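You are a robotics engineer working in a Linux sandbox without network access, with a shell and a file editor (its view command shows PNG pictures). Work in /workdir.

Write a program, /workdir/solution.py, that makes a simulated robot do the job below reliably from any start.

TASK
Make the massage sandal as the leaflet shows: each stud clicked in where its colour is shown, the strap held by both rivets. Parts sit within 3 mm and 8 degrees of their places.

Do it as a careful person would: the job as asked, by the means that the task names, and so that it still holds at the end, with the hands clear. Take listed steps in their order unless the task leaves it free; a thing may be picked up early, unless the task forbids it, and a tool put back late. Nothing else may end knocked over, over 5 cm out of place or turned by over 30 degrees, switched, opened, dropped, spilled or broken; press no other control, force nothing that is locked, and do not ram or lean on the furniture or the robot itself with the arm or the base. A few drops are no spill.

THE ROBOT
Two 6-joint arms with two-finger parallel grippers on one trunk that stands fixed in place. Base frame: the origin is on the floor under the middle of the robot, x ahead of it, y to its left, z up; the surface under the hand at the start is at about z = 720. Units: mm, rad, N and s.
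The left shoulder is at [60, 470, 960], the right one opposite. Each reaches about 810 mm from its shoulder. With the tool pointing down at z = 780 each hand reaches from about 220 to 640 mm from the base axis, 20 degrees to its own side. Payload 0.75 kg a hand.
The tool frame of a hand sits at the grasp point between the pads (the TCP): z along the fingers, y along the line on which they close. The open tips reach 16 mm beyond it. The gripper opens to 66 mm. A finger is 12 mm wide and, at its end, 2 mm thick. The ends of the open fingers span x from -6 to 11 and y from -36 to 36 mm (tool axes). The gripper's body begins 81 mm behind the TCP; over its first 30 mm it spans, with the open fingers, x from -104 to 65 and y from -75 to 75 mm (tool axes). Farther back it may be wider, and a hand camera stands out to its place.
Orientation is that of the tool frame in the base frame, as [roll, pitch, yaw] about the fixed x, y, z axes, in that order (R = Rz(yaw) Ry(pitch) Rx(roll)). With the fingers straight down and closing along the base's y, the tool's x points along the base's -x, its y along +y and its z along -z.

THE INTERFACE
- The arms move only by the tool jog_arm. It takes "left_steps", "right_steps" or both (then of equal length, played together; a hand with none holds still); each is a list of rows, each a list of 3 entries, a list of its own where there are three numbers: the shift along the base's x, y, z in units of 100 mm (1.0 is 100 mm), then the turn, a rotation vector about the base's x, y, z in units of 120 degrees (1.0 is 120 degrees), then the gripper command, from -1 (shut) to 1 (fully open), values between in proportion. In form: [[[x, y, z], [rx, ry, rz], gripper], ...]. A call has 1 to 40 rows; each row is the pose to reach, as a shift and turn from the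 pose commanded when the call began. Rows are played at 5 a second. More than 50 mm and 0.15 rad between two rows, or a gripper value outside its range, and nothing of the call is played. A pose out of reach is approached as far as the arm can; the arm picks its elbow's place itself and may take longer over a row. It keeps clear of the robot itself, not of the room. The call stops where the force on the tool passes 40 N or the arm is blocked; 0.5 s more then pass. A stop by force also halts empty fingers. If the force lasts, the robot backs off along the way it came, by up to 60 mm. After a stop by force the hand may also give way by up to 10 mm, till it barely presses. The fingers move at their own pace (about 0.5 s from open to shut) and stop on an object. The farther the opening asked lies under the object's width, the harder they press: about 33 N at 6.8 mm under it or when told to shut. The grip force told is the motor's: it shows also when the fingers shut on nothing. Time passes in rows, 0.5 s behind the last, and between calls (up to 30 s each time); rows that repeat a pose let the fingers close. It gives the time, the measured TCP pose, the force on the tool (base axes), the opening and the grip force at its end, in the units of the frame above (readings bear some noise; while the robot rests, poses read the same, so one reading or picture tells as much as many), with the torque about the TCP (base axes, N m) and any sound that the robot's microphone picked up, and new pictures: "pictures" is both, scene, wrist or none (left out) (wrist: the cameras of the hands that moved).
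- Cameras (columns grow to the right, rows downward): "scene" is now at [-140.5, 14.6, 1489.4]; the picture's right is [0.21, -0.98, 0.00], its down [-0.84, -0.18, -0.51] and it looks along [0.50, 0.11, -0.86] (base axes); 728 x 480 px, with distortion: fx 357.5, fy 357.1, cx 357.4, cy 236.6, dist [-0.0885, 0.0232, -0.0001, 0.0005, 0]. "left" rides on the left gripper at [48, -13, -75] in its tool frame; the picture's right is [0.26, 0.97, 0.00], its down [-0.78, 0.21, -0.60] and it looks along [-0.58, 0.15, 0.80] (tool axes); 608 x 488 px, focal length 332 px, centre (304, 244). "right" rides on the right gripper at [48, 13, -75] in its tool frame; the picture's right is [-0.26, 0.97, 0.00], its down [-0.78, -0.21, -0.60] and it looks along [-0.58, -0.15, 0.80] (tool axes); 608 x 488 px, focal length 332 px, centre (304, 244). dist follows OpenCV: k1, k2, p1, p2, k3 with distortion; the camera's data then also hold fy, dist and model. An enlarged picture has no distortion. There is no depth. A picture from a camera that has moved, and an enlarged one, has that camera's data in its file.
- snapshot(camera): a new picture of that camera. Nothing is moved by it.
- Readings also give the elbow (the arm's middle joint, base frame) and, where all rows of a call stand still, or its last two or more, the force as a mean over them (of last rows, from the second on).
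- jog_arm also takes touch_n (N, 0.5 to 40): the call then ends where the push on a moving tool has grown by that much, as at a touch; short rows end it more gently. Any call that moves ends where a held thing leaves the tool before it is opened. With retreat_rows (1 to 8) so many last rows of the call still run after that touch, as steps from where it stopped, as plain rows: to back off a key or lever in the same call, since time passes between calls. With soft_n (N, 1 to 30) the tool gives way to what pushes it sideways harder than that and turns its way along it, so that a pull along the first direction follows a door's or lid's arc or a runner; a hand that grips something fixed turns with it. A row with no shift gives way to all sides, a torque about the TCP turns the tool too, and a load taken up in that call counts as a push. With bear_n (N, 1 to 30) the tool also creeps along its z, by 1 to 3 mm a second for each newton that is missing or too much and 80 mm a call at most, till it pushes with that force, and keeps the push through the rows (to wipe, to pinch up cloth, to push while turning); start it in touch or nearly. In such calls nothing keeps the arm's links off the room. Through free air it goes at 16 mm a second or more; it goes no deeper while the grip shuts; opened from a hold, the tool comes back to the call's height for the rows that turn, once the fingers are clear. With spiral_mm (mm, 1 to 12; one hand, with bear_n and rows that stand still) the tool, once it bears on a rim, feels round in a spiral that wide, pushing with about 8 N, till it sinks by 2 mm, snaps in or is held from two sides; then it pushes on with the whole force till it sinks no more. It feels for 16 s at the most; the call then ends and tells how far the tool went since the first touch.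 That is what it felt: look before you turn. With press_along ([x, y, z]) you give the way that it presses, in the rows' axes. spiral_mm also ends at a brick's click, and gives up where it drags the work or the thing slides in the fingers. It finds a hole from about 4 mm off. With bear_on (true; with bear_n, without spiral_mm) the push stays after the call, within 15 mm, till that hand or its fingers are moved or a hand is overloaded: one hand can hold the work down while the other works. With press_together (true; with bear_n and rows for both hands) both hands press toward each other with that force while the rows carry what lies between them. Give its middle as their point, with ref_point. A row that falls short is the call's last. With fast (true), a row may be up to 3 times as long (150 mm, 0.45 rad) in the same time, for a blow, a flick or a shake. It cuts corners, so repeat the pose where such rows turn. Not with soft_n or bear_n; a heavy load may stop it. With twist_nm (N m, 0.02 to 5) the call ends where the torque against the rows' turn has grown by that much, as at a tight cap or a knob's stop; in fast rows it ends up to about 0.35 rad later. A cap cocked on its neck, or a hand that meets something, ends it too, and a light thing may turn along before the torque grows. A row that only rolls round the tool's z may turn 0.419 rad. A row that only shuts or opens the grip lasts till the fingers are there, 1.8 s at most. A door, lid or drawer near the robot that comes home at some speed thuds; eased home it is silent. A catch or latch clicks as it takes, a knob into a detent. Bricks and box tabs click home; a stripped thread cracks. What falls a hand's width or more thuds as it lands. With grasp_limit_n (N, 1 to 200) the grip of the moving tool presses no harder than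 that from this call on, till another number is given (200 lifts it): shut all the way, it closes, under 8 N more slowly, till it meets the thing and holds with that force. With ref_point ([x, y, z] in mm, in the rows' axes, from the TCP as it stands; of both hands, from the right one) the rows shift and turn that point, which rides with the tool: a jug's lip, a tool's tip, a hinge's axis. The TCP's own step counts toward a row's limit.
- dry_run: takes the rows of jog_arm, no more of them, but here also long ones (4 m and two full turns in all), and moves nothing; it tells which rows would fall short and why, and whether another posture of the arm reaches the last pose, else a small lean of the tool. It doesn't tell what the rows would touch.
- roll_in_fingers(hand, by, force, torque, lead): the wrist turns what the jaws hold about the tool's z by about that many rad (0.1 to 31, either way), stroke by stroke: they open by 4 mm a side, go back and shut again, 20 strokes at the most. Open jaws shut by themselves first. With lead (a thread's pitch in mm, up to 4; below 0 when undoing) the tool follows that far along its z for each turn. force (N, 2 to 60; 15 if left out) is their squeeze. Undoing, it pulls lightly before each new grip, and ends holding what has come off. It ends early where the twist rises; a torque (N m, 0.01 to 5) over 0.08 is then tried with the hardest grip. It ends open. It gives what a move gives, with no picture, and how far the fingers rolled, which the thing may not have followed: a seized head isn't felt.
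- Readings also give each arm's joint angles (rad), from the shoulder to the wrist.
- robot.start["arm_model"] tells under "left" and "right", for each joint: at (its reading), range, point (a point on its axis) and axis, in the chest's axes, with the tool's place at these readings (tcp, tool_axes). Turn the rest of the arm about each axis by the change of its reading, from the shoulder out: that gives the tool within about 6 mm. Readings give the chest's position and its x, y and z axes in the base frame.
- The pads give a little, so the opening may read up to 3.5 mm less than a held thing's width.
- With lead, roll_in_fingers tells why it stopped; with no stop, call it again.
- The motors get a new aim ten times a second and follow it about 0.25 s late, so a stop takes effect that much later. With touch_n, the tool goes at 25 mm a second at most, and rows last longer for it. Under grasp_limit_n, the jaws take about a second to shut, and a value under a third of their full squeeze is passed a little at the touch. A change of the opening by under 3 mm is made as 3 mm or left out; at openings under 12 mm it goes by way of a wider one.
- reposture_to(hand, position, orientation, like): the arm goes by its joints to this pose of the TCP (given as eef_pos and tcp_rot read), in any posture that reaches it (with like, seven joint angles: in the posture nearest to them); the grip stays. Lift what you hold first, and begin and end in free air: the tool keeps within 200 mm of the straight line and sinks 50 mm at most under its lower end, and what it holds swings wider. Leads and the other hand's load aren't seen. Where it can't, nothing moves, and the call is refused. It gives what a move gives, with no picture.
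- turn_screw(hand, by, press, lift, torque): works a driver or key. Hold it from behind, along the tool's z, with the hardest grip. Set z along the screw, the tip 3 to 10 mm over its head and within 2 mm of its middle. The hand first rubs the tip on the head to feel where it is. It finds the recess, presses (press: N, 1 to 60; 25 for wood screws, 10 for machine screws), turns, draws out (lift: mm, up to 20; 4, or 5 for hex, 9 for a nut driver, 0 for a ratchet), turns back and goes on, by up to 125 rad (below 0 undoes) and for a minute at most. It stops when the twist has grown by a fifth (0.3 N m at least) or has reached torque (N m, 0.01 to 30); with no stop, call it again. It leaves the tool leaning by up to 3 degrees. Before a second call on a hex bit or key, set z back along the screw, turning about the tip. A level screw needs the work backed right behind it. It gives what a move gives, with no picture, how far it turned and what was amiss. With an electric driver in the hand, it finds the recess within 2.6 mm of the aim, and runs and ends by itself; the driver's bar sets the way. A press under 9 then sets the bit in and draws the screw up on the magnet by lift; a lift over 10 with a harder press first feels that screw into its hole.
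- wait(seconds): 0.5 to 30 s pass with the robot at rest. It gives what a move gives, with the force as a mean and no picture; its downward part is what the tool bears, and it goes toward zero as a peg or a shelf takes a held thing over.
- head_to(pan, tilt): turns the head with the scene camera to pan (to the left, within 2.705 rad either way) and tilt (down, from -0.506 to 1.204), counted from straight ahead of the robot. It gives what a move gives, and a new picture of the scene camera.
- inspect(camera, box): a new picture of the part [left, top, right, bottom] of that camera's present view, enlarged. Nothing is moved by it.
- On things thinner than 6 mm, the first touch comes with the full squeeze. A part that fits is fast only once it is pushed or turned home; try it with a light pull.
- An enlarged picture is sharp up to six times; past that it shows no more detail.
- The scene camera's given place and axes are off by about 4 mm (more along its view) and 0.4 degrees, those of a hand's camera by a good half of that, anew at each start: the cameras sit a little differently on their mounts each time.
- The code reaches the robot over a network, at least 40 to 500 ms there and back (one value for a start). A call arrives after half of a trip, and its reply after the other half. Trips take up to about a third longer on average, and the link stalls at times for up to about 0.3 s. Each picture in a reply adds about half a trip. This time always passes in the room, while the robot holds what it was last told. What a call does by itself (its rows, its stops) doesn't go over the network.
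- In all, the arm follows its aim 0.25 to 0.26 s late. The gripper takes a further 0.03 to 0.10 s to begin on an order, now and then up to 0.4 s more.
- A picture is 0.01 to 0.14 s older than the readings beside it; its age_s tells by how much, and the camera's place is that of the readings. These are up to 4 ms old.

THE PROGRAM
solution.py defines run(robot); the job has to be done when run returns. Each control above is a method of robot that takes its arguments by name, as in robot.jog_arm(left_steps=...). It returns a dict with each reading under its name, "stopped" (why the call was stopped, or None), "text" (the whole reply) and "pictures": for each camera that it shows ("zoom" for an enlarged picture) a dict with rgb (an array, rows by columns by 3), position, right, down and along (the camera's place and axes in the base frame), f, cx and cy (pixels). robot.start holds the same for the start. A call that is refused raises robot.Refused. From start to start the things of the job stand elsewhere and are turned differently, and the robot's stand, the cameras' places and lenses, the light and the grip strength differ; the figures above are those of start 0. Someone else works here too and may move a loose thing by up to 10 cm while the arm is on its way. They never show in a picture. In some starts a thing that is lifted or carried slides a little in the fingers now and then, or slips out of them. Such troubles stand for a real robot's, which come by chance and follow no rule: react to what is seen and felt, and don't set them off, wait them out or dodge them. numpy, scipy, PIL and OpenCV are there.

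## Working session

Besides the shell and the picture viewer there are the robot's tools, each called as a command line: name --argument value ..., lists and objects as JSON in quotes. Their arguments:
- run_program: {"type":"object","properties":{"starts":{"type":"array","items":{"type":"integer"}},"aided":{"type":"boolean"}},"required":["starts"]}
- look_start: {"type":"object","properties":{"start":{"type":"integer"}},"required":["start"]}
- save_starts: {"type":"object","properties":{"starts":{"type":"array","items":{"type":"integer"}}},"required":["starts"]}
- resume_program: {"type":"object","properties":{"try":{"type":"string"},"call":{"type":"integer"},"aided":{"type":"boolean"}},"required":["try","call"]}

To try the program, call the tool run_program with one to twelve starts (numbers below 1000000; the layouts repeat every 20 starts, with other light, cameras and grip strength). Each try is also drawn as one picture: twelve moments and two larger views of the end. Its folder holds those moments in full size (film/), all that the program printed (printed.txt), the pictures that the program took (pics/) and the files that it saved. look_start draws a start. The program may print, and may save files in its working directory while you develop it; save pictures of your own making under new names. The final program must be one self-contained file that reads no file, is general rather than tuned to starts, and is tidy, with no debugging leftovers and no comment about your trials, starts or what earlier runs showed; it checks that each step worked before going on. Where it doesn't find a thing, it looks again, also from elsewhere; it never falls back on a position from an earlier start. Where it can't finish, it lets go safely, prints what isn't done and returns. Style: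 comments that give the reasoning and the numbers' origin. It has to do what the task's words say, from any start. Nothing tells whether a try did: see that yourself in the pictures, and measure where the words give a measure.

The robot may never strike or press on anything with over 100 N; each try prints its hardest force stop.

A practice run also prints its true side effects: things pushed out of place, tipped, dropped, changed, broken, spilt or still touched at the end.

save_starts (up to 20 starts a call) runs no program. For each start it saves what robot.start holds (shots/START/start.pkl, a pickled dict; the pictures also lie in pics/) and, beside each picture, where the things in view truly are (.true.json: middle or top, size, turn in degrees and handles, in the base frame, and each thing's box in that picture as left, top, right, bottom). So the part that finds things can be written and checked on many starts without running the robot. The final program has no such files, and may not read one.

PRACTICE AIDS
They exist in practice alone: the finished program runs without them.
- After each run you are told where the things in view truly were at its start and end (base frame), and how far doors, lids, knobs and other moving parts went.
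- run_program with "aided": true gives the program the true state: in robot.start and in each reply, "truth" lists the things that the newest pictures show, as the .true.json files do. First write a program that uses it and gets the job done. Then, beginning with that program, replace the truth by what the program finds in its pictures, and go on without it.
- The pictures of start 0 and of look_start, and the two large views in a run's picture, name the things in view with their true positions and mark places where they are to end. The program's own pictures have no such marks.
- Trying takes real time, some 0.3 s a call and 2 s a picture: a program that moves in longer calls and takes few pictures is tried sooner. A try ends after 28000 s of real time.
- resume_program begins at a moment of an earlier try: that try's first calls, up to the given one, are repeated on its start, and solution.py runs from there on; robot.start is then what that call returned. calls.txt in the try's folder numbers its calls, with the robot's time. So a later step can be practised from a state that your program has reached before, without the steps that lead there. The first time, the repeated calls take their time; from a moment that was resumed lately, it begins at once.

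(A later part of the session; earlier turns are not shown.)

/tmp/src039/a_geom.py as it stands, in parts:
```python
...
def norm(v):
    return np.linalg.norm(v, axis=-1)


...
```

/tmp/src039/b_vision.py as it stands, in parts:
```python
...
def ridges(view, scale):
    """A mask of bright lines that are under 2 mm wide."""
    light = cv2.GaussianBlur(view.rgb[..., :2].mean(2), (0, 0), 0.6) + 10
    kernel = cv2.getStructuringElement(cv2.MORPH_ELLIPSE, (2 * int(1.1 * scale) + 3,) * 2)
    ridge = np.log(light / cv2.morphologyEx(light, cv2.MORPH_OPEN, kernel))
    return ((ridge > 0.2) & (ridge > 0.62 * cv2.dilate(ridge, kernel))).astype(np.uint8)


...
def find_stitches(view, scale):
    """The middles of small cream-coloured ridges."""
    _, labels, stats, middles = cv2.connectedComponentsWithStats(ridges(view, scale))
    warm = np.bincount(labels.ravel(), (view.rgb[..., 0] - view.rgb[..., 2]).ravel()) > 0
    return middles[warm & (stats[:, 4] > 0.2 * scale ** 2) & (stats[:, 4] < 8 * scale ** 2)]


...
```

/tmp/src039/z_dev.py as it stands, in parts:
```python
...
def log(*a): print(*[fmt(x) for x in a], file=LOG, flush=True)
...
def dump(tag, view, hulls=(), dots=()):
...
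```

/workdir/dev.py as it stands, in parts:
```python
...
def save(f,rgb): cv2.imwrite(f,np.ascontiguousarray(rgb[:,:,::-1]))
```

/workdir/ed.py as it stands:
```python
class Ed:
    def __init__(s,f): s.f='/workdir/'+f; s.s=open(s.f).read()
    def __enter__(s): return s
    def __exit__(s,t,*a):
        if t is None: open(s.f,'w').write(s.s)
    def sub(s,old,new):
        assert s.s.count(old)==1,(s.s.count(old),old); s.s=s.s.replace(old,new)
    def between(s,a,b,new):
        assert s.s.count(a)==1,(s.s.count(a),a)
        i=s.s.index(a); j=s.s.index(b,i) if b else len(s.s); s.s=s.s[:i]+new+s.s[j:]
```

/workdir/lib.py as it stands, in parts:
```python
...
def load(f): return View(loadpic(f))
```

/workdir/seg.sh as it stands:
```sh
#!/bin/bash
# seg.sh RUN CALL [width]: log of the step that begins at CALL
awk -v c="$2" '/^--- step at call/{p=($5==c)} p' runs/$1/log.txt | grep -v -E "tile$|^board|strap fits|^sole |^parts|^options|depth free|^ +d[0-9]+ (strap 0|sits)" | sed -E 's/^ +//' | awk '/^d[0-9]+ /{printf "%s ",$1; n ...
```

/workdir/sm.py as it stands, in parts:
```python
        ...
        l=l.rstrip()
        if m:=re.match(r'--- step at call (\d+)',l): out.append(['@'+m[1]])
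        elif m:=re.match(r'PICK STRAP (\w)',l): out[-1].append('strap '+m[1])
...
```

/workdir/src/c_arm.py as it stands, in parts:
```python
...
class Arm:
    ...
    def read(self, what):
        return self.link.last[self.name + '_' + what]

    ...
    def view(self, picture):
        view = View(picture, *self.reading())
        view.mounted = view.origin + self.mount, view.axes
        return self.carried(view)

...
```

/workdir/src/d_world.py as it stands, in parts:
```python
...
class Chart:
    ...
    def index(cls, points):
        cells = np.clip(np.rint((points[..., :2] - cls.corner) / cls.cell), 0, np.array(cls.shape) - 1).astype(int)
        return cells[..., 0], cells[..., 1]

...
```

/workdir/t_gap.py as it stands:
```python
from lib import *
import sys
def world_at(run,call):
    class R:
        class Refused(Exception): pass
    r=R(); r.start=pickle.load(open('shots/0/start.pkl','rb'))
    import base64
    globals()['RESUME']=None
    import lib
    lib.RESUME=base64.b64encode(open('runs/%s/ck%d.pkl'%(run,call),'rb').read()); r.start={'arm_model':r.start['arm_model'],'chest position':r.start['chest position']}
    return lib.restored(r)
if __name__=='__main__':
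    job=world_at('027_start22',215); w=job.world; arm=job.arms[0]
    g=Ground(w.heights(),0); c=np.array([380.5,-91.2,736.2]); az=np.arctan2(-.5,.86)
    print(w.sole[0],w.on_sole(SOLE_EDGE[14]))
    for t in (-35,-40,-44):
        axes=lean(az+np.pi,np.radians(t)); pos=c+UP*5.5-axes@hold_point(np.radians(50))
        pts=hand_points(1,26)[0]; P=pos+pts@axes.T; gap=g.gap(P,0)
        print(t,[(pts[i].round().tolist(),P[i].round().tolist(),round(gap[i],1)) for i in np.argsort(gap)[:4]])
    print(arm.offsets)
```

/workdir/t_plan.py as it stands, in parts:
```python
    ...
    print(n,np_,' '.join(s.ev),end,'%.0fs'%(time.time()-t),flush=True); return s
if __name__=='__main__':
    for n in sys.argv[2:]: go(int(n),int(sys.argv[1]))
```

View /workdir/v/a.png

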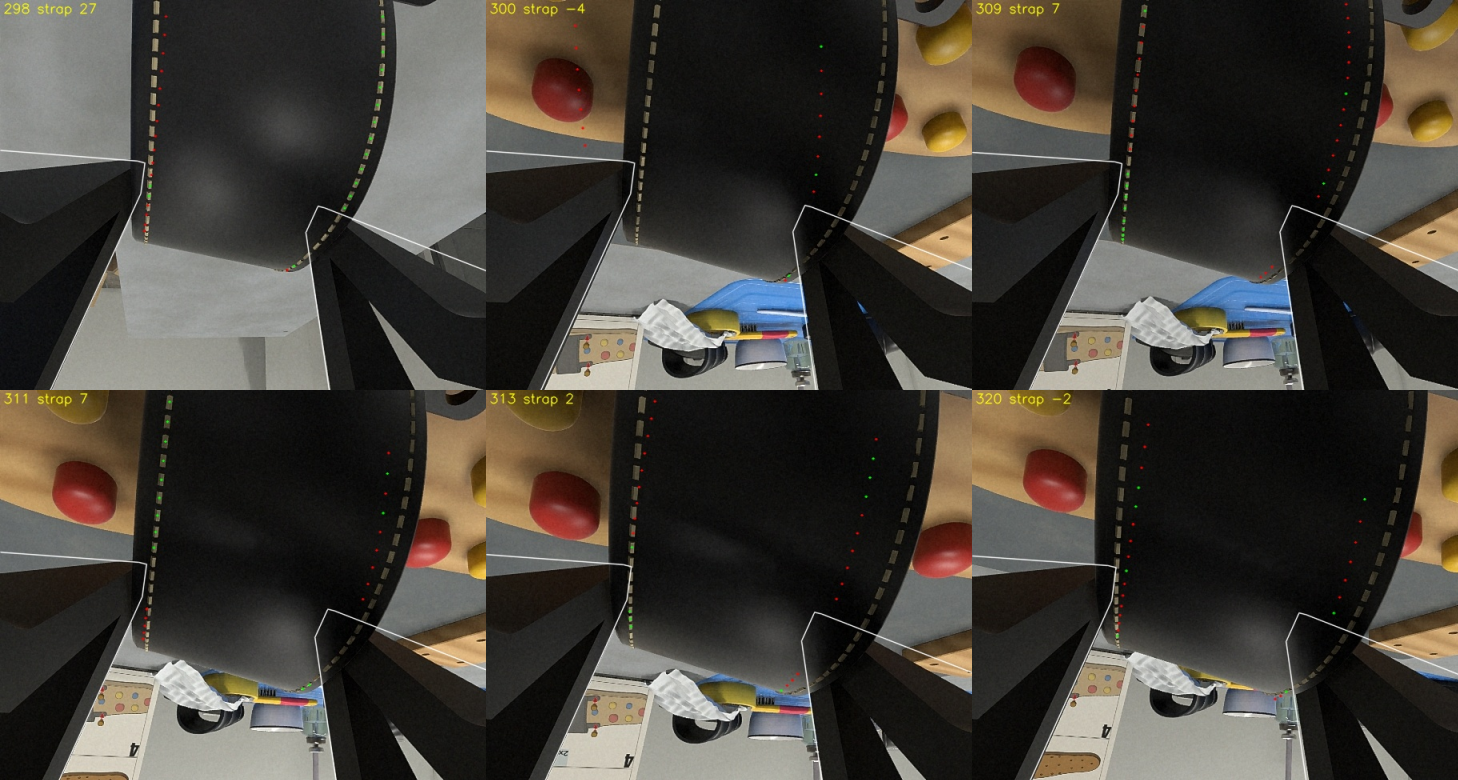

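```bash
cd /workdir; sed -n '/^def find_stitches/,/^def match_stitches/p' src/b_vision.py; sed -n '/^class View/,/def project/p' src/b_vision.py; grep -hE "^    d[0-9]+ strap -?[0-9]+$" runs/03[5679]*/log.txt | awk '{print int($3/10)*10}' | sort -n | uniq -c; for d in runs/03[5679]*; do echo -n "${d:5} "; grep -hE "^    d[0-9]+ strap -?[0-9]+$" $d/log.txt | awk '{printf "%s ",$3}'; echo; done | awk '{m=99; for(i=2;i<=NF;i++) if($i<m) m=$i; if(m<18) print}'; cat lib.py | head -30; ls runs/039_start58/pics | wc -l
```

```text
def find_stitches(view, scale):
    """The middles of small cream-coloured ridges."""
    _, labels, stats, middles = cv2.connectedComponentsWithStats(ridges(view, scale))
    warm = np.bincount(labels.ravel(), (view.rgb[..., 0] - view.rgb[..., 2]).ravel()) > 0
    return middles[warm & (stats[:, 4] > 0.2 * scale ** 2) & (stats[:, 4] < 8 * scale ** 2)]


def match_stitches(view, pose, spread, hidden):
class View:
    """An undistorted picture and its camera's place in some frame."""

    def __init__(self, picture, position=np.zeros(3), axes=np.eye(3)):
        """Position and axes are those of the wanted frame in the base frame."""
        self.rgb = np.asarray(picture['rgb'], np.float32)
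        self.f = float(picture['f'])
        self.centre = np.array([picture['cx'], picture['cy']]) - 0.5   # to pixel middles
        self.size = np.array(self.rgb.shape[1::-1])
        u, _, v = np.linalg.svd(np.array([picture[k] for k in ('right', 'down', 'along')], float).T)
        self.origin, self.axes = axes.T @ (picture['position'] - position), axes.T @ u @ v
        self.masks = {}

    def depth(self, points):
        return (points - self.origin) @ self.axes[:, 2]

    def project(self, points):
      1 -10
     10 0
    127 10
    205 20
     53 30
      1 40
035_start25 12 18 18 20 16 16 16 17 22 22 20 
035_start27 15 17 17 21 38 36 34 31 25 23 25 
035_start29 36 38 34 29 28 28 30 29 13 10 9 12 12 14 16 
035_start30 14 21 22 24 19 23 25 28 25 25 24 
035_start31 8 17 18 17 22 20 20 
035_start32 14 16 18 19 33 39 41 30 34 34 32 
036_start27 14 19 16 21 31 33 38 32 23 28 27 
036_start35 22 30 28 27 14 21 20 23 24 24 25 
036_start37 14 11 12 13 25 18 17 18 20 22 23 21 23 24 22 22 24 22 23 
036_start39 19 12 28 28 30 26 14 18 21 23 16 19 17 18 18 17 16 17 16 
037_start40 9 18 16 17 27 26 26 27 25 25 24 
037_start41 27 34 32 25 18 20 22 24 19 19 16 
037_start42 11 16 18 21 13 28 27 28 25 26 23 
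037_start43 14 12 14 20 16 19 24 25 24 24 20 
037_start44 21 34 35 27 14 20 20 22 10 14 15 17 17 18 20 
037_start45 11 19 21 24 9 15 18 19 24 23 23 
037_start46 16 18 20 21 13 19 21 24 21 22 23 
037_start50 10 17 17 19 22 32 33 28 27 27 28 
039_start34 18 17 20 21 
039_start43 11 18 15 20 21 17 16 19 21 22 24 
039_start47 10 13 17 18 28 32 33 31 24 22 24 
039_start48 22 32 31 29 11 20 21 21 20 17 18 
039_start51 12 12 20 22 21 24 19 
039_start54 12 13 16 21 22 22 21 
039_start55 -15 10 9 15 15 19 18 19 
039_start56 14 22 22 22 14 19 19 24 21 22 21 
039_start57 10 17 20 23 21 21 20 21 24 25 26 
039_start58 28 33 34 30 33 31 28 27 -4 7 7 2 -2 20 18 18 21 22 25 26 
import glob, json
from PIL import Image
exec(''.join(open(f).read() for f in sorted(glob.glob('/workdir/src/[a-m]_*.py'))))
import os
os.makedirs('/tmp/o',exist_ok=True)
exec(open('/workdir/src/z_dev.py').read().replace("'log.txt'","'/tmp/o/log.txt'").replace("'joints.txt'","'/tmp/o/joints.txt'").replace("'d%03d_","'/tmp/o/d%03d_"))
def mkview(rgb,f,centre,origin,axes):
    return View(dict(rgb=rgb,f=f,cx=centre[0]+.5,cy=centre[1]+.5,position=origin,right=axes[:,0],down=axes[:,1],along=axes[:,2]))
def loadpic(f):
    d=json.load(open(f.replace('.png','.json'))); d['rgb']=np.array(Image.open(f).convert('RGB')); return d
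def load(f): return View(loadpic(f))
1126
```

```bash
cd /workdir; sed -n '/^def ridges/,/^def find_stitches/p' src/b_vision.py; cat > t_st.py <<'E'
from lib import *
def pic_for(run,n):
    f=glob.glob('%s/d%03d_*.jpg'%(run,n))[0]; im=cv2.imread(f); call=0; calls=[]
    txt=open(run+'/log.txt').read(); i=txt.index('    d%d '%n)
    import re
    a=int(re.findall(r'step at call (\d+)',txt[:i])[-1]); b=re.findall(r'step at call (\d+)',txt[i:]); b=int(b[0]) if b else a+150
    best=(1e9,None); s=cv2.resize(im,(60,48),interpolation=cv2.INTER_AREA).astype(float)
    for c in range(a,b+1):
        p='%s/pics/%03d_zoom.png'%(run,c)
        if os.path.exists(p):
            q=cv2.imread(p)
            if q.shape==im.shape: best=min(best,(np.abs(cv2.resize(q,(60,48),interpolation=cv2.INTER_AREA)-s).mean(),p))
    return best[1]
if __name__=='__main__':
    ims=[]
    for run,n,dist in (('runs/039_start58',298,105),('runs/039_start58',300,105),('runs/039_start58',313,105),('runs/039_start55',39,160),('runs/037_start44',0,105),('runs/035_start29',0,105)):
        if n==0:
            import re
            n=int([a for a,b in re.findall(r'    d(\d+) strap (-?\d+)\n',open(run+'/log.txt').read()) if int(b)<=10][-1])
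        p=pic_for(run,n); v=load(p); sc=v.f/dist; im=v.rgb.astype(np.uint8).copy(); r=ridges(v,sc); im[r>0]=(255,0,0)
        for s in find_stitches(v,sc): cv2.circle(im,tuple(np.int32(s)),3,(0,255,0),-1)
        print(p,sc); ims.append(im)
    Image.fromarray(np.vstack([np.hstack(ims[:3]),np.hstack(ims[3:])])).resize((1459,780)).save('v/a.png')
E
python3 t_st.py
```

```text
def ridges(view, scale):
    """A mask of bright lines that are under 2 mm wide."""
    light = cv2.GaussianBlur(view.rgb[..., :2].mean(2), (0, 0), 0.6) + 10
    kernel = cv2.getStructuringElement(cv2.MORPH_ELLIPSE, (2 * int(1.1 * scale) + 3,) * 2)
    ridge = np.log(light / cv2.morphologyEx(light, cv2.MORPH_OPEN, kernel))
    return ((ridge > 0.2) & (ridge > 0.62 * cv2.dilate(ridge, kernel))).astype(np.uint8)


def facing(view, pose):
    """Which stitches face the camera."""
    sight = (view.origin - pose[0]) @ pose[1] - STITCHES
    outward = np.cross(np.gradient(STITCHES, axis=1), (1, 0, -SLOPE))
    return ((sight * outward).sum(2) > 0.3 * norm(sight) * norm(outward)).ravel()


def find_stitches(view, scale):
runs/039_start58/pics/793_zoom.png 7.6866666666666665
runs/039_start58/pics/793_zoom.png 7.6866666666666665
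runs/039_start58/pics/822_zoom.png 11.51047619047619
runs/039_start55/pics/103_zoom.png 6.659375
runs/037_start44/pics/762_zoom.png 9.64
runs/035_start29/pics/885_zoom.png 12.01047619047619
```

View /workdir/v/a.png

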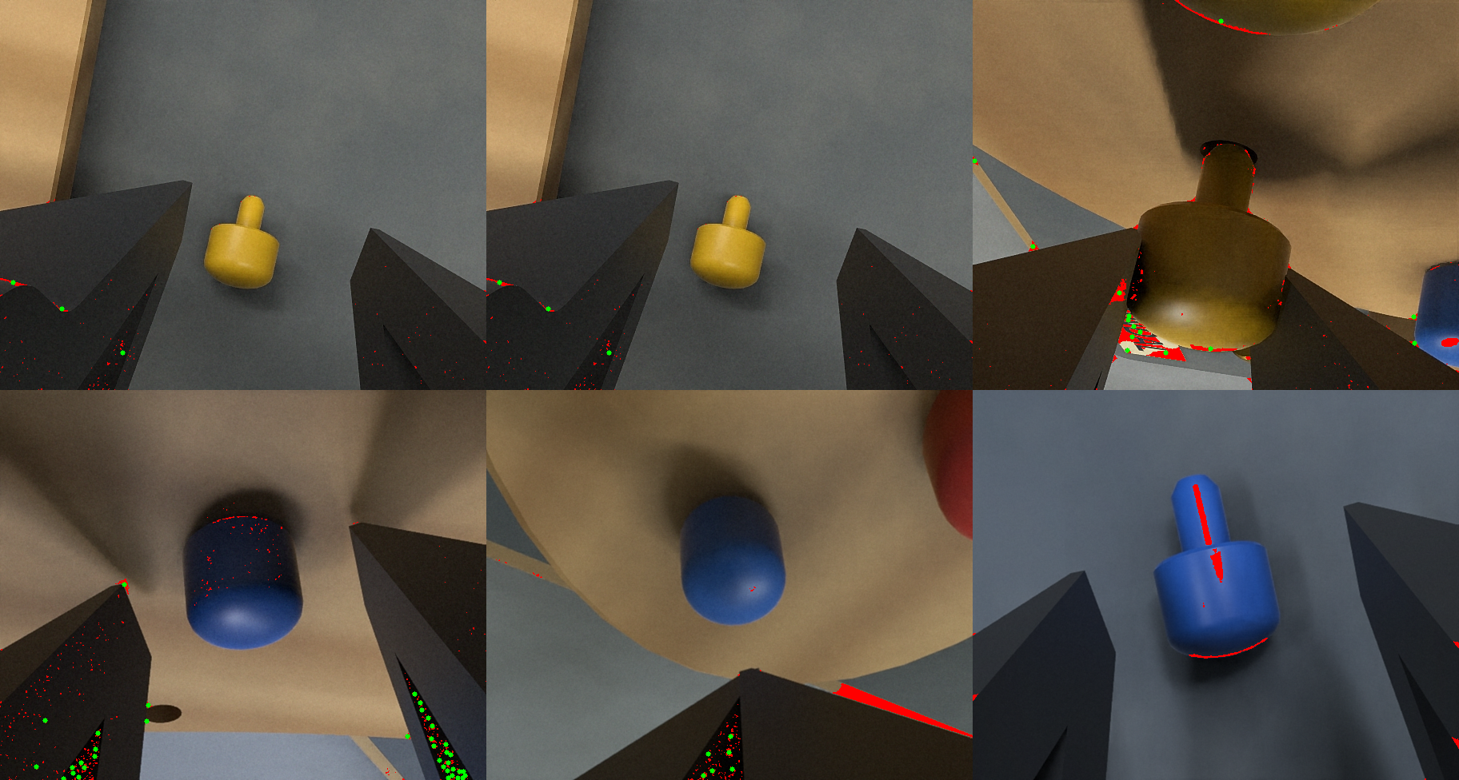

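```bash
cd /workdir; cat > t_st.py <<'E'
from lib import *
import re
def thumbs(run):
    f='/tmp/th_%s.pkl'%run[5:]
    if not os.path.exists(f):
        T={}
        for p in sorted(glob.glob(run+'/pics/*_zoom.json')):
            d=json.load(open(p))
            if d['position'][2]<1200 and d['f']<620: p=p.replace('.json','.png'); T[p]=cv2.resize(cv2.imread(p),(60,48),interpolation=cv2.INTER_AREA)
        pickle.dump(T,open(f,'wb'))
    return pickle.load(open(f,'rb'))
def pic_for(run,n):
    s=cv2.resize(cv2.imread(glob.glob('%s/d%03d_*.jpg'%(run,n))[0]),(60,48),interpolation=cv2.INTER_AREA).astype(float)
    return min((np.abs(t-s).mean(),p) for p,t in thumbs(run).items())
if __name__=='__main__':
    S=[]
    for run in sorted(glob.glob('runs/03[5679]*')):
        for a,b in re.findall(r'    d(\d+) strap (-?\d+)\n',open(run+'/log.txt').read()):
            e,p=pic_for(run,int(a))
            if e<6: S.append((run,int(a),int(b),p))
    pickle.dump(S,open('/tmp/straps.pkl','wb')); print(len(S))
E
python3 t_st.py; cat > t_st2.py <<'E'
from lib import *
S=pickle.load(open('/tmp/straps.pkl','rb')); ims=[]
sel=[s for s in S if (s[0][5:],s[1]) in (('039_start58',298),('039_start58',300),('039_start55',39))]+[s for s in S if 7<s[2]<10 and '58' not in s[0]][:3]
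for run,n,sc0,p in sel:
    v=load(p); sc=v.f/115; im=v.rgb.astype(np.uint8).copy(); r=ridges(v,sc); im[r>0]=(255,0,0)
    for s in find_stitches(v,sc): cv2.circle(im,tuple(np.int32(s)),2,(0,255,0),-1)
    print(p,n,sc0,sc); ims.append(im)
Image.fromarray(np.vstack([np.hstack(ims[:3]),np.hstack(ims[3:])])).resize((1459,780)).save('v/a.png')
E
python3 t_st2.py
```

```text
397
runs/039_start55/pics/125_zoom.png 39 -15 4.138260869565217
runs/039_start58/pics/849_zoom.png 298 27 3.9339130434782605
runs/039_start58/pics/853_zoom.png 300 -4 3.9252173913043475
runs/035_start29/pics/949_zoom.png 346 9 4.3
runs/035_start31/pics/734_zoom.png 262 8 4.197391304347826
runs/037_start40/pics/153_zoom.png 49 9 4.3426086956521734
```

View /workdir/v/a.png

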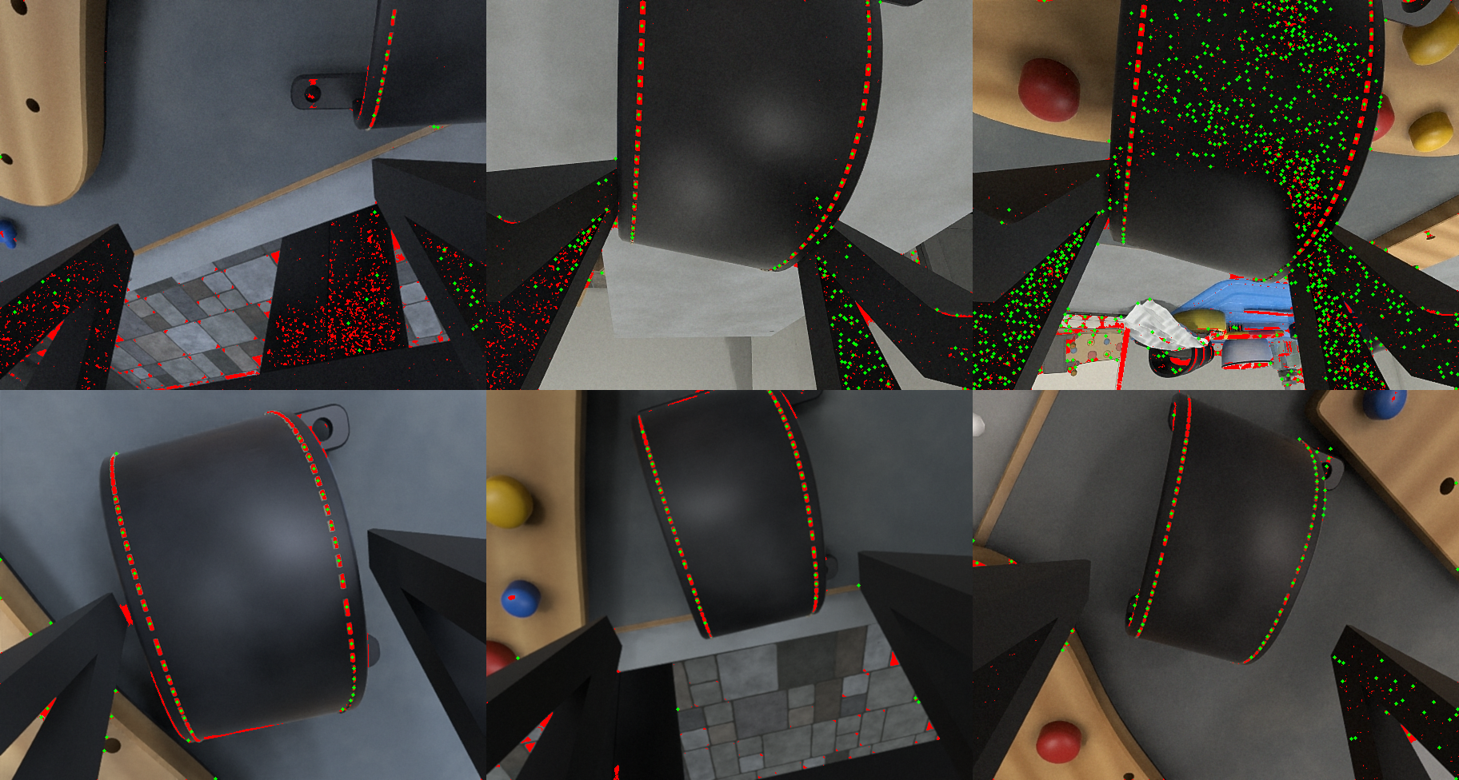

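```bash
cd /workdir; cat > t_st3.py <<'E'
from lib import *
S=pickle.load(open('/tmp/straps.pkl','rb'))
def ridges2(view, scale, k):
    light = cv2.GaussianBlur(view.rgb[..., :2].mean(2), (0, 0), 0.6) + 10
    kernel = cv2.getStructuringElement(cv2.MORPH_ELLIPSE, (2 * int(1.1 * scale) + 3,) * 2)
    ridge = np.log(light / cv2.morphologyEx(light, cv2.MORPH_OPEN, kernel))
    grain = cv2.medianBlur(np.uint8(np.minimum(ridge, 1) * 255), 31) / 255
    return ((ridge > np.maximum(0.2, k*grain)) & (ridge > 0.62 * cv2.dilate(ridge, kernel))).astype(np.uint8)
def fs(view,scale,k,mode,big=8):
    _, labels, stats, middles = cv2.connectedComponentsWithStats(ridges2(view, scale,k))
    if mode==0: warm = np.bincount(labels.ravel(), (view.rgb[..., 0] - view.rgb[..., 2]).ravel()) > 0
    elif mode==1:
        w=np.log((view.rgb[...,0]+10)/(view.rgb[...,2]+10)); warm=np.bincount(labels.ravel(), (w-cv2.GaussianBlur(w,(0,0),1.5*scale)).ravel()) > 0
    elif mode==2: warm = np.bincount(labels.ravel(), (view.rgb[..., 0] - .88*view.rgb[..., 2]).ravel()) > 0
    else: warm=True
    return middles[warm & (stats[:, 4] > 0.2 * scale ** 2) & (stats[:, 4] < big * scale ** 2)]
def chain(p):
    if len(p)<5: return 0
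    d=norm(p[:,None]-p); o=np.argsort(d,1)[:,1:3]; a,b=p[o[:,0]]-p,p[o[:,1]]-p
    ok=norm(a+b)<.25*norm(a); return (ok&(ok[o].any(1))).sum()
V=[(0,0),(3,0),(4,0),(3.5,1),(3.5,2),(3.5,3),(3.5,2,14)]
R=[]
for run,n,sc0,p in S[::2]+[s for s in S if s[2]<10]:
    v=load(p); R.append([(chain(q),len(q)) for a in V for q in [fs(v,v.f/115,*a)]])
R=np.array(R)
for i,a in enumerate(V): print(a,'chain mean %.1f p5 %.0f'%(R[:,i,0].mean(),np.percentile(R[:,i,0],5)),'others mean %.0f max %d'%((R[:,i,1]-R[:,i,0]).mean(),(R[:,i,1]-R[:,i,0]).max()), R[-11:,i,0])
E
python3 t_st3.py
```

```text
(0, 0) chain mean 28.2 p5 20 others mean 78 max 1166 [26 24 26 22  4 30  1 10  9  7 10]
(3, 0) chain mean 28.5 p5 21 others mean 39 max 172 [26 24 26 22  4 30 21 18 25 12 18]
(4, 0) chain mean 28.8 p5 22 others mean 35 max 115 [26 24 26 22  4 30 22 27 28 22 23]
(3.5, 1) chain mean 28.7 p5 22 others mean 36 max 87 [26 24 30 22  9 30 27 24 29 28 24]
(3.5, 2) chain mean 28.0 p5 21 others mean 51 max 144 [26 24 26 22  4 30 22 23 30 21 22]
(3.5, 3) chain mean 28.0 p5 21 others mean 54 max 148 [26 24 26 22  9 30 22 23 30 21 22]
(3.5, 2, 14) chain mean 28.0 p5 21 others mean 52 max 150 [26 24 26 22  4 30 22 23 30 21 27]
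```

```bash
cd /workdir; cat > /tmp/p1.py <<'E'
from ed import Ed
with Ed('src/b_vision.py') as e:
    e.sub('''    """A mask of bright lines that are under 2 mm wide."""''','''    """A mask of bright lines that are under 2 mm wide and stand out from the camera's grain."""''')
    e.sub("""    return ((ridge > 0.2) & (ridge > 0.62""","""    grain = cv2.medianBlur(np.uint8(np.minimum(ridge, 1) * 255), 31) / 255
    return ((ridge > np.maximum(0.2, 3.5 * grain)) & (ridge > 0.62""")
    e.sub('''    """The middles of small cream-coloured ridges."""''','''    """The middles of small ridges that are warmer in colour than what is round them."""''')
    e.sub("""    warm = np.bincount(labels.ravel(), (view.rgb[..., 0] - view.rgb[..., 2]).ravel()) > 0
""","""    warmth = np.log((view.rgb[..., 0] + 10) / (view.rgb[..., 2] + 10))
    warm = np.bincount(labels.ravel(), (warmth - cv2.GaussianBlur(warmth, (0, 0), 1.5 * scale)).ravel()) > 0
""")
    e.sub("(stats[:, 4] < 8 * scale ** 2)]","(stats[:, 4] < 11 * scale ** 2)]")
E
PYTHONPATH=. python3 /tmp/p1.py; timeout 570 python3 t_s.py 2>&1 | tail -8
```

```text
63 032_start21 185 0.6s score 0.09 second -0.61 err -174 tilt 25/90 ([0, 0, 0], 0)
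64 032_start21 185 0.6s score 0.14 second -0.58 err -172 tilt 27/90 ([0, 0, 0], 0)
65 [1.10215708 1.4340301  1.70490681]
```

```bash
cd /workdir; ./seg.sh 039_start56 920 150 | grep -vE "ease|miss \[|depth free|arrived|sole|close$" | cut -c1-160; ./seg.sh 039_start43 859 150 | grep -vE "ease|miss \[|depth free|arrived|sole|close$"| cut -c1-160 | tail -14
```

```text
--- step at call 920 t 1923.4 cpu 159.3
hemmed set()
PICK right brass [305.9, -287.0, 736.0] [-0.98, 0.18, -0.0] tool [-0.49, 0.09, -0.87] angle 60.0 width 12 25
d351 part [5.4, -5.7, -0.4] [-0.98, 0.18, 0.01] [57.0, 48.0] [56.0, 48.0]
d352 part [0.09, 1.66, 0.63] [-0.99, 0.17, -0.01] [57.0, 48.0] [57.0, 48.0]
d353 part [-0.05, 0.56, -0.15] [-0.99, 0.17, -0.02] [57.0, 48.0] [56.0, 48.0]
TOUCH brass -0.99 -0.51 [-4.0, -2.9, 5.4]
squeeze 3 11.9
squeeze 10 11.5
squeeze 200 11.0
[shut] 1962.1 [318.1, -291.2, 744.4] F [-3.1, -2.8, 7.0] w 11.0  
d354 held [6.4, 0.4, 13.0] 56.45 -0.0 [37.0, 47.0] [36.0, 47.0] 1
USE brass 56.45 inf None None
USE brass 56.45 inf None None
USE brass 56.45 4.59 11 5.76
spots 10 [4, 5, 6, 8, 7, 9]
d356 held [6.3, 0.2, 13.7] 59.55 0.0 [39.0, 48.0] [33.0, 48.0] 1
d358 tip [-2.0, 0.2, 11.5] [-0.09, 0.07, -0.99] hole [27.0] [-0.04, 0.15, 0.1]
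d359 held [6.6, -0.0, 13.1] 56.45 0.02 [40.0, 47.0] [26.0, 47.0] 5
d361 tip [0.7, 0.9, 4.5] [0.0, 0.01, -1.0] hole [25.0] [0.09, 0.21, 0.05]
[stroke 2.8 [-0.3  0. ]] 1990.5 [385.1, -128.6, 781.0] F [-1.4, -3.0, 1.3] w 11.0  
[bear 9.1] 1993.0 [384.5, -128.1, 774.7] F [-2.5, -2.9, 3.8] w 11.0  
[felt 9.5 [-3.3  1.7]] 2010.4 [381.7, -126.7, 774.2] F [-3.7, 4.9, 10.9] w 11.0  
d363 held [6.3, -0.1, 13.7] 59.65 0.0 [40.0, 48.0] [34.0, 48.0] 1
d365 tip [3.5, -1.2, 11.6] [-0.12, 0.06, -0.99] hole [28.0] [-0.11, -0.21, 0.06]
d366 held [6.4, 0.3, 12.9] 56.26 0.0 [39.0, 46.0] [28.0, 46.0] 5
d368 tip [0.5, -1.1, 4.4] [-0.0, -0.01, -1.0] hole [25.0] [-0.16, -0.21, 0.04]
[stroke 1.0 [0.6 0.5]] 2026.3 [385.6, -128.7, 782.6] F [-0.7, -0.8, 1.4] w 11.0  
[bear 4.2] 2028.8 [385.0, -129.4, 779.3] F [-3.3, -2.2, 4.3] w 11.0  
[felt 9.7 [-9.3 -0.3]] 2043.8 [376.7, -130.6, 774.2] F [4.2, -1.2, 10.6] w 11.0  
d370 held [7.0, 0.6, 12.1] 51.66 0.0 [34.0, 45.0] [20.0, 45.0] 5
spots 8 [6, 7, 8, 9]
d372 tip [7.4, 2.8, 13.1] [0.01, 0.01, -1.0] hole [28.0] [1.08, -0.43, 0.53]
d373 held [6.9, 0.7, 11.8] 50.72 0.0 [39.0, 44.0] [29.0, 44.0] 5
d375 tip [0.8, -1.75, 2.69] [-0.05, 0.02, -1.0] hole [27.0] [0.08, 0.29, 0.11]
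[stroke -1.0 [-0.3  1.3]] 2062.5 [387.8, -130.1, 785.1] F [-5.1, -0.5, 4.9] w 11.0  
[bear -0.9] 2064.9 [387.9, -129.7, 785.0] F [-4.2, -0.1, 5.5] w 11.0  
d376 held [6.8, 0.4, 11.7] 50.82 0.01 [40.0, 44.0] [30.0, 44.0] 1
d378 tip [-0.35, 1.47, 0.95] [-0.03, 0.03, -1.0] hole [17.0] [0.34, 0.31, 0.11]
SLIDE brass 2.33 off 1.32 0.0
STOPPED stopped in row 5 (right hand): it sank and bears again, or is held from two sides; the commanded pose is now the measured one
[felt 9.5 [-0.6  0.4]] 2071.6 [385.7, -129.2, 775.4] F [-1.2, 0.2, 4.5] w 11.0 stopped in row 5 (right hand): it sank and bears again, or is held from
d380 held [5.9, 0.2, 14.3] 52.84 -0.01 [39.0, 46.0] [30.0, 46.0] 1
d382 tip [-1.5, -2.4, 11.6] [-0.09, 0.05, -0.99] hole [28.0] [-0.02, 0.12, 0.11]
d383 held [6.0, 0.0, 14.3] 52.63 0.0 [40.0, 45.0] [26.0, 45.0] 5
d385 tip [1.0, 0.3, 4.0] [-0.04, 0.03, -1.0] hole [27.0] [0.09, 0.23, 0.09]
[stroke 0.0 [0.4 0.7]] 2089.2 [386.5, -128.7, 784.9] F [-0.3, -2.7, 1.9] w 11.0  
[bear 9.5] 2091.7 [385.2, -129.2, 775.4] F [-5.5, -5.9, 7.6] w 11.0  
[felt 10.1 [-9.8 -3.9]] 2104.5 [375.7, -133.4, 774.7] F [2.8, 3.7, 12.5] w 11.0  
d387 held [6.1, 0.7, 13.9] 78.45 0.05 [39.0, 46.0] [31.0, 37.0] 5
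FAILED the brass part has swung in the fingers
[shut] 1602.7 [375.4, -319.5, 743.3] F [0.3, -2.3, 7.9] w 10.9  
d328 held [10.2, 0.2, 17.3] 47.14 0.03 [48.0, 42.0] [47.0, 42.0] 1
USE brass 47.14 2.87 11 4.97
spots 7 [4, 7, 6, 5, 8, 9]
d330 held [10.2, -0.1, 17.2] 47.05 0.04 [49.0, 42.0] [45.0, 42.0] 1
d332 tip [2.5, -0.3, 12.8] [0.01, -0.01, -1.0] hole [24.0] [-0.3, -0.11, -0.06]
d333 held [9.9, -0.1, 17.0] 46.91 0.03 [49.0, 42.0] [45.0, 42.0] 1
d335 tip [-0.1, -1.3, 4.6] [-0.01, -0.0, -1.0] hole [28.0] [-0.33, 0.12, 0.09]
[stroke 1.7 [-0.6  0.5]] 1626.2 [301.8, -129.9, 788.2] F [-3.0, -7.0, 3.0] w 10.9  
[bear 3.5] 1628.4 [302.0, -129.7, 786.4] F [-3.2, -6.4, 5.5] w 10.9  
STOPPED stopped in row 5 (right hand): it sank and bears again, or is held from two sides; the commanded pose is now the measured one
[felt 10.0 [ 1.6 -4.1]] 1636.6 [303.8, -134.4, 779.9] F [1.1, 1.0, 4.4] w 10.9 stopped in row 5 (right hand): it sank and bears again, or is held from
d337 held [4.8, -1.4, 26.5] 61.03 -0.1 [45.0, 48.0] [21.0, 17.0] 5
FAILED the brass part has swung in the fingers
```

```bash
cd /workdir; cat > depths.py <<'E'
import re,glob,collections,sys,numpy as np
D=collections.defaultdict(list); seqs=[]
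for d in sum([sorted(glob.glob('runs/%s_*'%r)) for r in sys.argv[1:]],[]):
    for s in open(d+'/log.txt').read().split('--- step at call ')[1:]:
        m=re.search(r'^USE (\w+)',s,re.M)
        if not m: continue
        ev=re.findall(r'\[(bear|felt) (-?[\d.]+)( \[[^\]]*\])?\]',s); k='brass' if m[1]=='brass' else 'stud'
        for a,b,_ in ev: D[k,a].append(float(b))
        if any(a=='felt' for a,_,_ in ev): seqs.append((k,d[5:],s.split()[0],' '.join(a[0]+b+c.replace(' ','',2) for a,b,c in ev),(re.findall(r'^(SET \w+ \d+ \w+|FAILED.*)',s,re.M)+[''])[0][:40]))
for k in sorted(D): print(k,np.histogram(D[k],np.arange(-2,16))[0])
print(np.arange(-2,15))
for s in sorted(seqs): print(*s)
E
python3 depths.py 035 036 037 039; python3 t_s.py 2>&1 | tail -3; git -C /workdir log --oneline 2>/dev/null | head -1
```

```text
('brass', 'bear') [ 9 12  2  5  1  6  9  6  0  0  2  6  6 32  5  0  0]
('brass', 'felt') [ 0  0  1  0  0  1  0  0  0  1  3  3  3 10  8  1  4]
('stud', 'bear') [  4  58  52  54   7   6   1   2   4 124 164   6   0   1   0   0   0]
('stud', 'felt') [ 0  0  0  0  0  1  0  0  8 24 26  7  2  0  1  0  0]
[-2 -1  0  1  2  3  4  5  6  7  8  9 10 11 12 13 14]
brass 035_start25 903 b5.0 f11.6[0.20.5] SET brass 10 True
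brass 035_start27 730 b8.8 f12.5[-0.3 1.7] SET brass 11 True
brass 035_start29 1021 b4.5 f11.8[6.4 -1.9] SET brass 10 False
brass 035_start30 758 b9.6 f11.4[-11.2  5.7] SET brass 10 True
brass 035_start33 690 b5.2 f12.0[0.30.6] SET brass 11 True
brass 036_start27 880 b2.1 f8.0[1.3 -4.9] FAILED the brass part has swung in the f
brass 036_start27 923 b8.4 f12.8[-0.6 0.1] SET brass 11 False
brass 036_start35 888 b4.4 f14.8[-1.-1.] SET brass 11 False
brass 036_start37 941 b-0.7 b0.1 b4.2 f13.9[-1.3-0.9] SET brass 11 False
brass 036_start38 693 b1.7 b5.7 f12.7[1.20.5] SET brass 10 False
brass 036_start39 1053 b4.4 f11.3[0.4 -0.1] SET brass 11 True
brass 036_start39 913 b9.9 f10.5[0.1 -0.5] SET brass 10 True
brass 037_start41 669 b0.3 f7.1[4.23.5] b10.9 SET brass 11 True
brass 037_start42 786 b-2.0 b4.6 f12.3[0.2 -0.2] SET brass 11 False
brass 037_start43 977 b4.7 f15.6[1.7 -1.4] SET brass 11 False
brass 037_start45 840 b-2.6 f0.7[0.62.3] b-0.2 f3.8[1.9 -0.4] b4.8 f11.1[2.  -0.8] SET brass 11 False
brass 037_start49 867 b3.8 f8.8[0.6 -1.1] FAILED the brass part has swung in the f
brass 037_start49 965 b5.0 f15.4[-0.3 0.1] SET brass 11 False
brass 037_start50 688 b-0.3 b5.6 f11.9[0.41.2] SET brass 11 True
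brass 039_start43 859 b3.5 f10.0[1.6 -4.1] FAILED the brass part has swung in the f
brass 039_start47 910 b-2.5 f8.5[-1.8 5.2] b3.9 f17.8[2.34.1] SET brass 10 False
brass 039_start48 843 b-0.4 f11.5[1.4 -0. ] SET brass 11 False
brass 039_start51 771 b10.1 f14.3[3.62.9] SET brass 10 False
brass 039_start52 691 b3.5 f11.5[-0.1 0.9] SET brass 11 True
brass 039_start52 787 b3.8 f14.0[-1.2 2. ] SET brass 10 True
brass 039_start54 720 b9.8 f11.9[-5.7-3.3] SET brass 11 True
brass 039_start54 788 b-1.3 b9.0 f12.4[-0.4-0.9] SET brass 10 True
brass 039_start55 808 b5.2 f12.0[-0.6 0.5] SET brass 10 False
brass 039_start55 906 b-1.7 b4.7 f11.9[1.  -0.2] SET brass 11 True
brass 039_start56 1020 b3.3 f12.2[-1.3 1.3] SET brass 11 True
brass 039_start56 920 b9.1 f9.5[-3.3 1.7] b4.2 f9.7[-9.3-0.3] b-0.9 f9.5[-0.6 0.4] b9.5 f10.1[-9.8-3.9] FAILED the brass part has swung in the f
brass 039_start57 699 b1.1 b1.6 f14.0[0.1 -0.7] SET brass 10 False
stud 035_start27 0 b1.7 f8.0[1.60.4] SET blue 5 True
stud 035_start27 150 b2.0 f9.8[-0.9-0.3] SET red 7 True
stud 035_start27 313 b0.3 f8.7[-0.2-3.1] SET blue 2 True
stud 035_start28 0 b1.4 f7.9[-0.4 0.5] SET blue 9 False
stud 035_start29 462 b-0.1 f8.0[-0.1-0.7] SET yellow 8 True
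stud 035_start29 537 b0.8 b-0.4 b1.9 f8.7[0.50.1] SET yellow 6 True
stud 035_start30 117 b0.8 b-0.1 f7.2[-0.3-0.3] SET yellow 1 True
stud 035_start30 294 b1.5 f8.2[-5.6 6.2] SET blue 2 True
stud 035_start31 0 b2.0 f8.9[1.10.8] SET yellow 4 True
stud 035_start31 261 b0.5 f7.6[-0.9-0. ] SET blue 5 True
stud 035_start31 386 b0.5 f7.1[0.5 -0.5] SET yellow 8 True
stud 035_start32 234 b2.6 f8.3[-1.8 1.6] SET red 7 True
stud 035_start32 313 b1.4 f8.1[0.4 -0.2] SET blue 5 True
stud 035_start32 352 b1.3 f8.8[0.40.6] SET yellow 4 True
stud 035_start33 0 b3.9 f12.0[-2.  1.2] SET blue 2 True
stud 036_start28 384 b0.5 b-0.1 f6.9[-0. -0.5] SET blue 2 False
stud 036_start28 653 b-0.3 b-0.3 b0.1 f6.4[6.50.5] SET blue 5 False
stud 036_start28 768 b3.5 f8.2[-1.4-1.9] SET yellow 8 True
stud 036_start34 0 b1.1 f8.9[1.6 -0.2] SET yellow 1 True
stud 036_start35 180 b0.5 f7.6[-7.1-2.1] SET red 3 True
stud 036_start35 246 b0.7 b-0.7 b1.6 f6.7[0.81.3] SET blue 2 True
stud 036_start36 0 b3.6 f9.2[0.91.7] SET blue 5 True
stud 036_start36 302 b-0.1 f7.8[0.10.2] SET blue 9 True
stud 036_start37 435 b0.5 f7.4[-0.5 1.1] SET yellow 8 True
stud 036_start37 624 b1.6 f8.6[0. 2.8] SET red 0 True
stud 036_start38 186 b0.8 f7.8[-0.3-0.1] SET blue 5 True
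stud 036_start38 287 b2.0 f8.3[-1.5 2.2] SET yellow 6 True
stud 036_start38 587 b1.7 f9.1[0.7 -0.3] SET yellow 4 True
stud 037_start34 55 b1.1 f6.6[1.3 -1.4] SET yellow 1 True
stud 037_start41 502 b3.6 f9.2[2.2 -1.1] SET yellow 4 True
stud 037_start42 0 b1.4 f8.9[1.7 -1.8] SET yellow 1 True
stud 037_start42 118 b-0.9 b1.8 f7.7[-2.7 5.9] SET blue 5 True
stud 037_start42 255 b0.8 b-0.8 b2.2 f8.9[0.5 -0.7] SET yellow 8 True
stud 037_start43 717 b-0.5 b0.3 f3.7[1. 2.3] b3.5 f10.1[-1.  1.5] SET yellow 1 False
stud 037_start44 384 b-0.1 b1.0 f9.0[-1.  2.7] SET yellow 6 True
stud 037_start45 690 b1.2 b1.0 f8.0[-2.2 0.8] SET yellow 4 False
stud 037_start46 119 b4.4 f10.6[1.20.2] SET blue 9 True
stud 037_start46 170 b3.1 f8.7[1.30.6] SET red 7 False
stud 037_start46 236 b0.9 f7.0[0.4 -0.5] SET red 3 True
stud 037_start46 404 b1.8 f8.1[1.20.7] SET red 0 True
stud 037_start46 531 b0.7 b0.9 f9.5[-2.1 2.5] SET blue 2 False
stud 037_start49 0 b1.9 f8.6[0.2 -0.1] SET red 3 True
stud 037_start49 674 b0.6 f7.6[0.7 -2.3] SET yellow 4 True
stud 037_start50 307 b2.3 f8.0[0.71.5] SET blue 2 True
stud 037_start50 350 b1.7 f8.3[0.9 -1.8] SET red 3 True
stud 037_start50 538 b0.6 b0.9 b-1.0 b0.8 f6.7[0.90.6] SET yellow 6 True
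stud 039_start34 631 b0.6 f7.5[-1.3-1.4] SET yellow 6 True
stud 039_start43 249 b1.7 b-0.4 b1.3 f6.6[0.3 -2.1] SET blue 9 True
stud 039_start43 403 b1.3 f7.8[-0.2 0.6] SET red 3 True
stud 039_start47 42 b-0.0 f7.5[1.10.1] SET blue 5 True
stud 039_start48 289 b1.1 b-0.7 b1.5 f6.5[-0.2 2.2] SET yellow 1 True
stud 039_start48 466 b-0.8 f7.9[1.5 -0.7] SET blue 5 True
stud 039_start51 160 b1.6 b0.0 f8.2[-0.6 0.8] SET red 7 True
stud 039_start51 216 b1.9 f7.5[0.3 -1. ] SET red 3 True
stud 039_start51 572 b5.1 f8.7[-0.6-0.5] SET yellow 8 True
stud 039_start51 644 b0.9 f8.3[1.  -0.1] SET yellow 6 True
stud 039_start52 0 b1.1 f8.7[-1.6 0.5] SET red 0 True
stud 039_start52 438 b0.3 f7.5[0.50.2] SET blue 9 True
stud 039_start52 520 b0.3 f7.9[-1.4 0.9] SET blue 2 True
stud 039_start54 333 b0.6 f7.5[-0.3-0.7] SET red 0 True
stud 039_start55 566 b0.6 f7.2[0.2 -1.5] SET yellow 6 True
stud 039_start56 0 b5.0 f9.7[0.40.5] SET blue 5 True
stud 039_start56 135 b0.8 b1.5 f7.5[1.3 -1.2] SET red 3 True
stud 039_start56 432 b0.5 f7.8[0.50.9] SET yellow 6 True
stud 039_start57 153 b0.9 f7.2[0.5 -2.4] SET blue 2 True
stud 039_start58 0 b1.7 b1.4 f6.3[-1.8-0.2] SET red 0 True
stud 039_start58 301 b0.7 f7.8[-0.1-0.3] SET red 3 True
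stud 039_start58 728 b0.5 f8.3[0.5 -0.1] SET yellow 8 True
63 032_start21 185 0.6s score 0.09 second -0.61 err -174 tilt 25/90 ([0, 0, 0], 0)
64 032_start21 185 0.6s score 0.14 second -0.58 err -172 tilt 27/90 ([0, 0, 0], 0)
65 [1.10215708 1.4340301  1.70490681]
```

```bash
cd /workdir; awk '/step at call 910/,0' runs/039_start47/log.txt | grep -E "step at|HEARD|SET|PRESSED|STANDS|\[(press|dome|felt|bear|let)" | cut -c1-150 | head -50;  ./seg.sh 039_start56 390 150 | grep -vE "ease|miss \[|depth free|arrived|sole|close$"| cut -c1-160 | tail -14
```

```text
--- step at call 910 t 1667.5 cpu 139.18
  [bear -2.5] 1739.7 [412.9, -144.0, 788.2] F [3.6, 7.0, 4.4] w 10.8  
  [felt 8.5 [-1.8  5.2]] 1747.4 [410.6, -137.4, 779.8] F [-1.5, -0.7, 1.2] w 10.8 stopped in row 5 (right hand): it sank and bears again, or is held f
  [bear 3.9] 1764.1 [412.9, -142.2, 784.5] F [-2.9, -3.8, 6.2] w 10.8  
  [felt 17.8 [2.3 4.1]] 1772.9 [413.7, -139.7, 770.7] F [3.9, 6.9, 2.0] w 10.8 stopped in row 5 (right hand): it sank and bears again, or is held from
  [press 7] 1774.7 [413.8, -139.8, 770.7] F [3.9, 4.9, 13.2] w 10.8  
  [press 14] 1776.4 [414.0, -139.1, 769.5] F [-2.4, -3.1, 18.4] w 10.8  
  [press 21] 1778.2 [414.2, -138.3, 769.1] F [-3.8, -6.7, 27.4] w 10.8  
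  [let off] 1780.2 [413.6, -138.5, 769.1] F [4.1, 9.3, 2.1] w 10.8  
SET brass 10 False attempt 1 ([410.0, -151.0, 764.0], 1.0, 90)
--- step at call 976 t 1783.6 cpu 143.68
    STANDS brass [5.0] [5.0] [1.09, 0.6, 0.7]
  [dome 0.3] 1818.3 [414.2, -152.8, 784.0] F [-4.0, -4.4, 6.5] w 0.0  
  [press 7] 1820.1 [416.4, -152.8, 783.0] F [1.8, -1.3, 18.8] w 0.0  
PRESSED 10 False True ([342.0, -112.0, 756.0], 91.0, 0)
--- step at call 1002 t 1828.1 cpu 145.46
--- step at call 1024 t 1868.8 cpu 149.16
--- step at call 1050 t 1919.8 cpu 152.78
  [bear 11.4] 1988.9 [386.3, -84.2, 777.3] F [-3.4, 3.7, 4.4] w 10.8  
    HEARD ['heard: snap']
  [press 7] 1991.5 [386.9, -85.3, 774.7] F [-5.3, 7.3, 17.0] w 10.8  heard: snap
  [let off] 1993.1 [386.9, -85.2, 774.8] F [-1.5, 1.8, 4.6] w 10.8  
SET brass 10 True attempt 0 ([384.0, -88.0, 756.0], -77.0, 0)
--- step at call 1093 t 1996.5 cpu 155.11
hemmed set()
PICK left yellow [331.2, 195.8, 737.1] [0.45, 0.63, -0.63] tool [0.29, 0.41, -0.87] angle 20.71 width 16 29
d146 part [-12.2, -3.6, -5.7] [0.43, 0.65, -0.63] [80.0, 14.0] [80.0, 14.0]
d147 part [1.83, 2.58, 0.16] [0.44, 0.65, -0.62] [81.0, 10.0] [80.0, 10.0]
d148 part [1.12, 0.64, 0.44] [0.43, 0.65, -0.62] [80.0, 12.0] [80.0, 12.0]
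squeeze 3 15.1
squeeze 10 14.9
squeeze 200 14.2
[shut] 882.5 [323.4, 183.7, 750.6] F [1.4, -0.3, 0.4] w 14.2  
d149 held [2.3, -0.6, 14.5] 12.97 0.06 [59.0, 0.0] [34.0, 0.0] 5
USE yellow 12.97 4.18 1 5.24
spots 9 [3, 0, 1, 2, 12, 10, 13, 11]
d151 held [1.8, 0.1, 13.9] 64.4 0.05 [56.0, 35.0] [43.0, 32.0] 5
FAILED the yellow part has swung in the fingers
```

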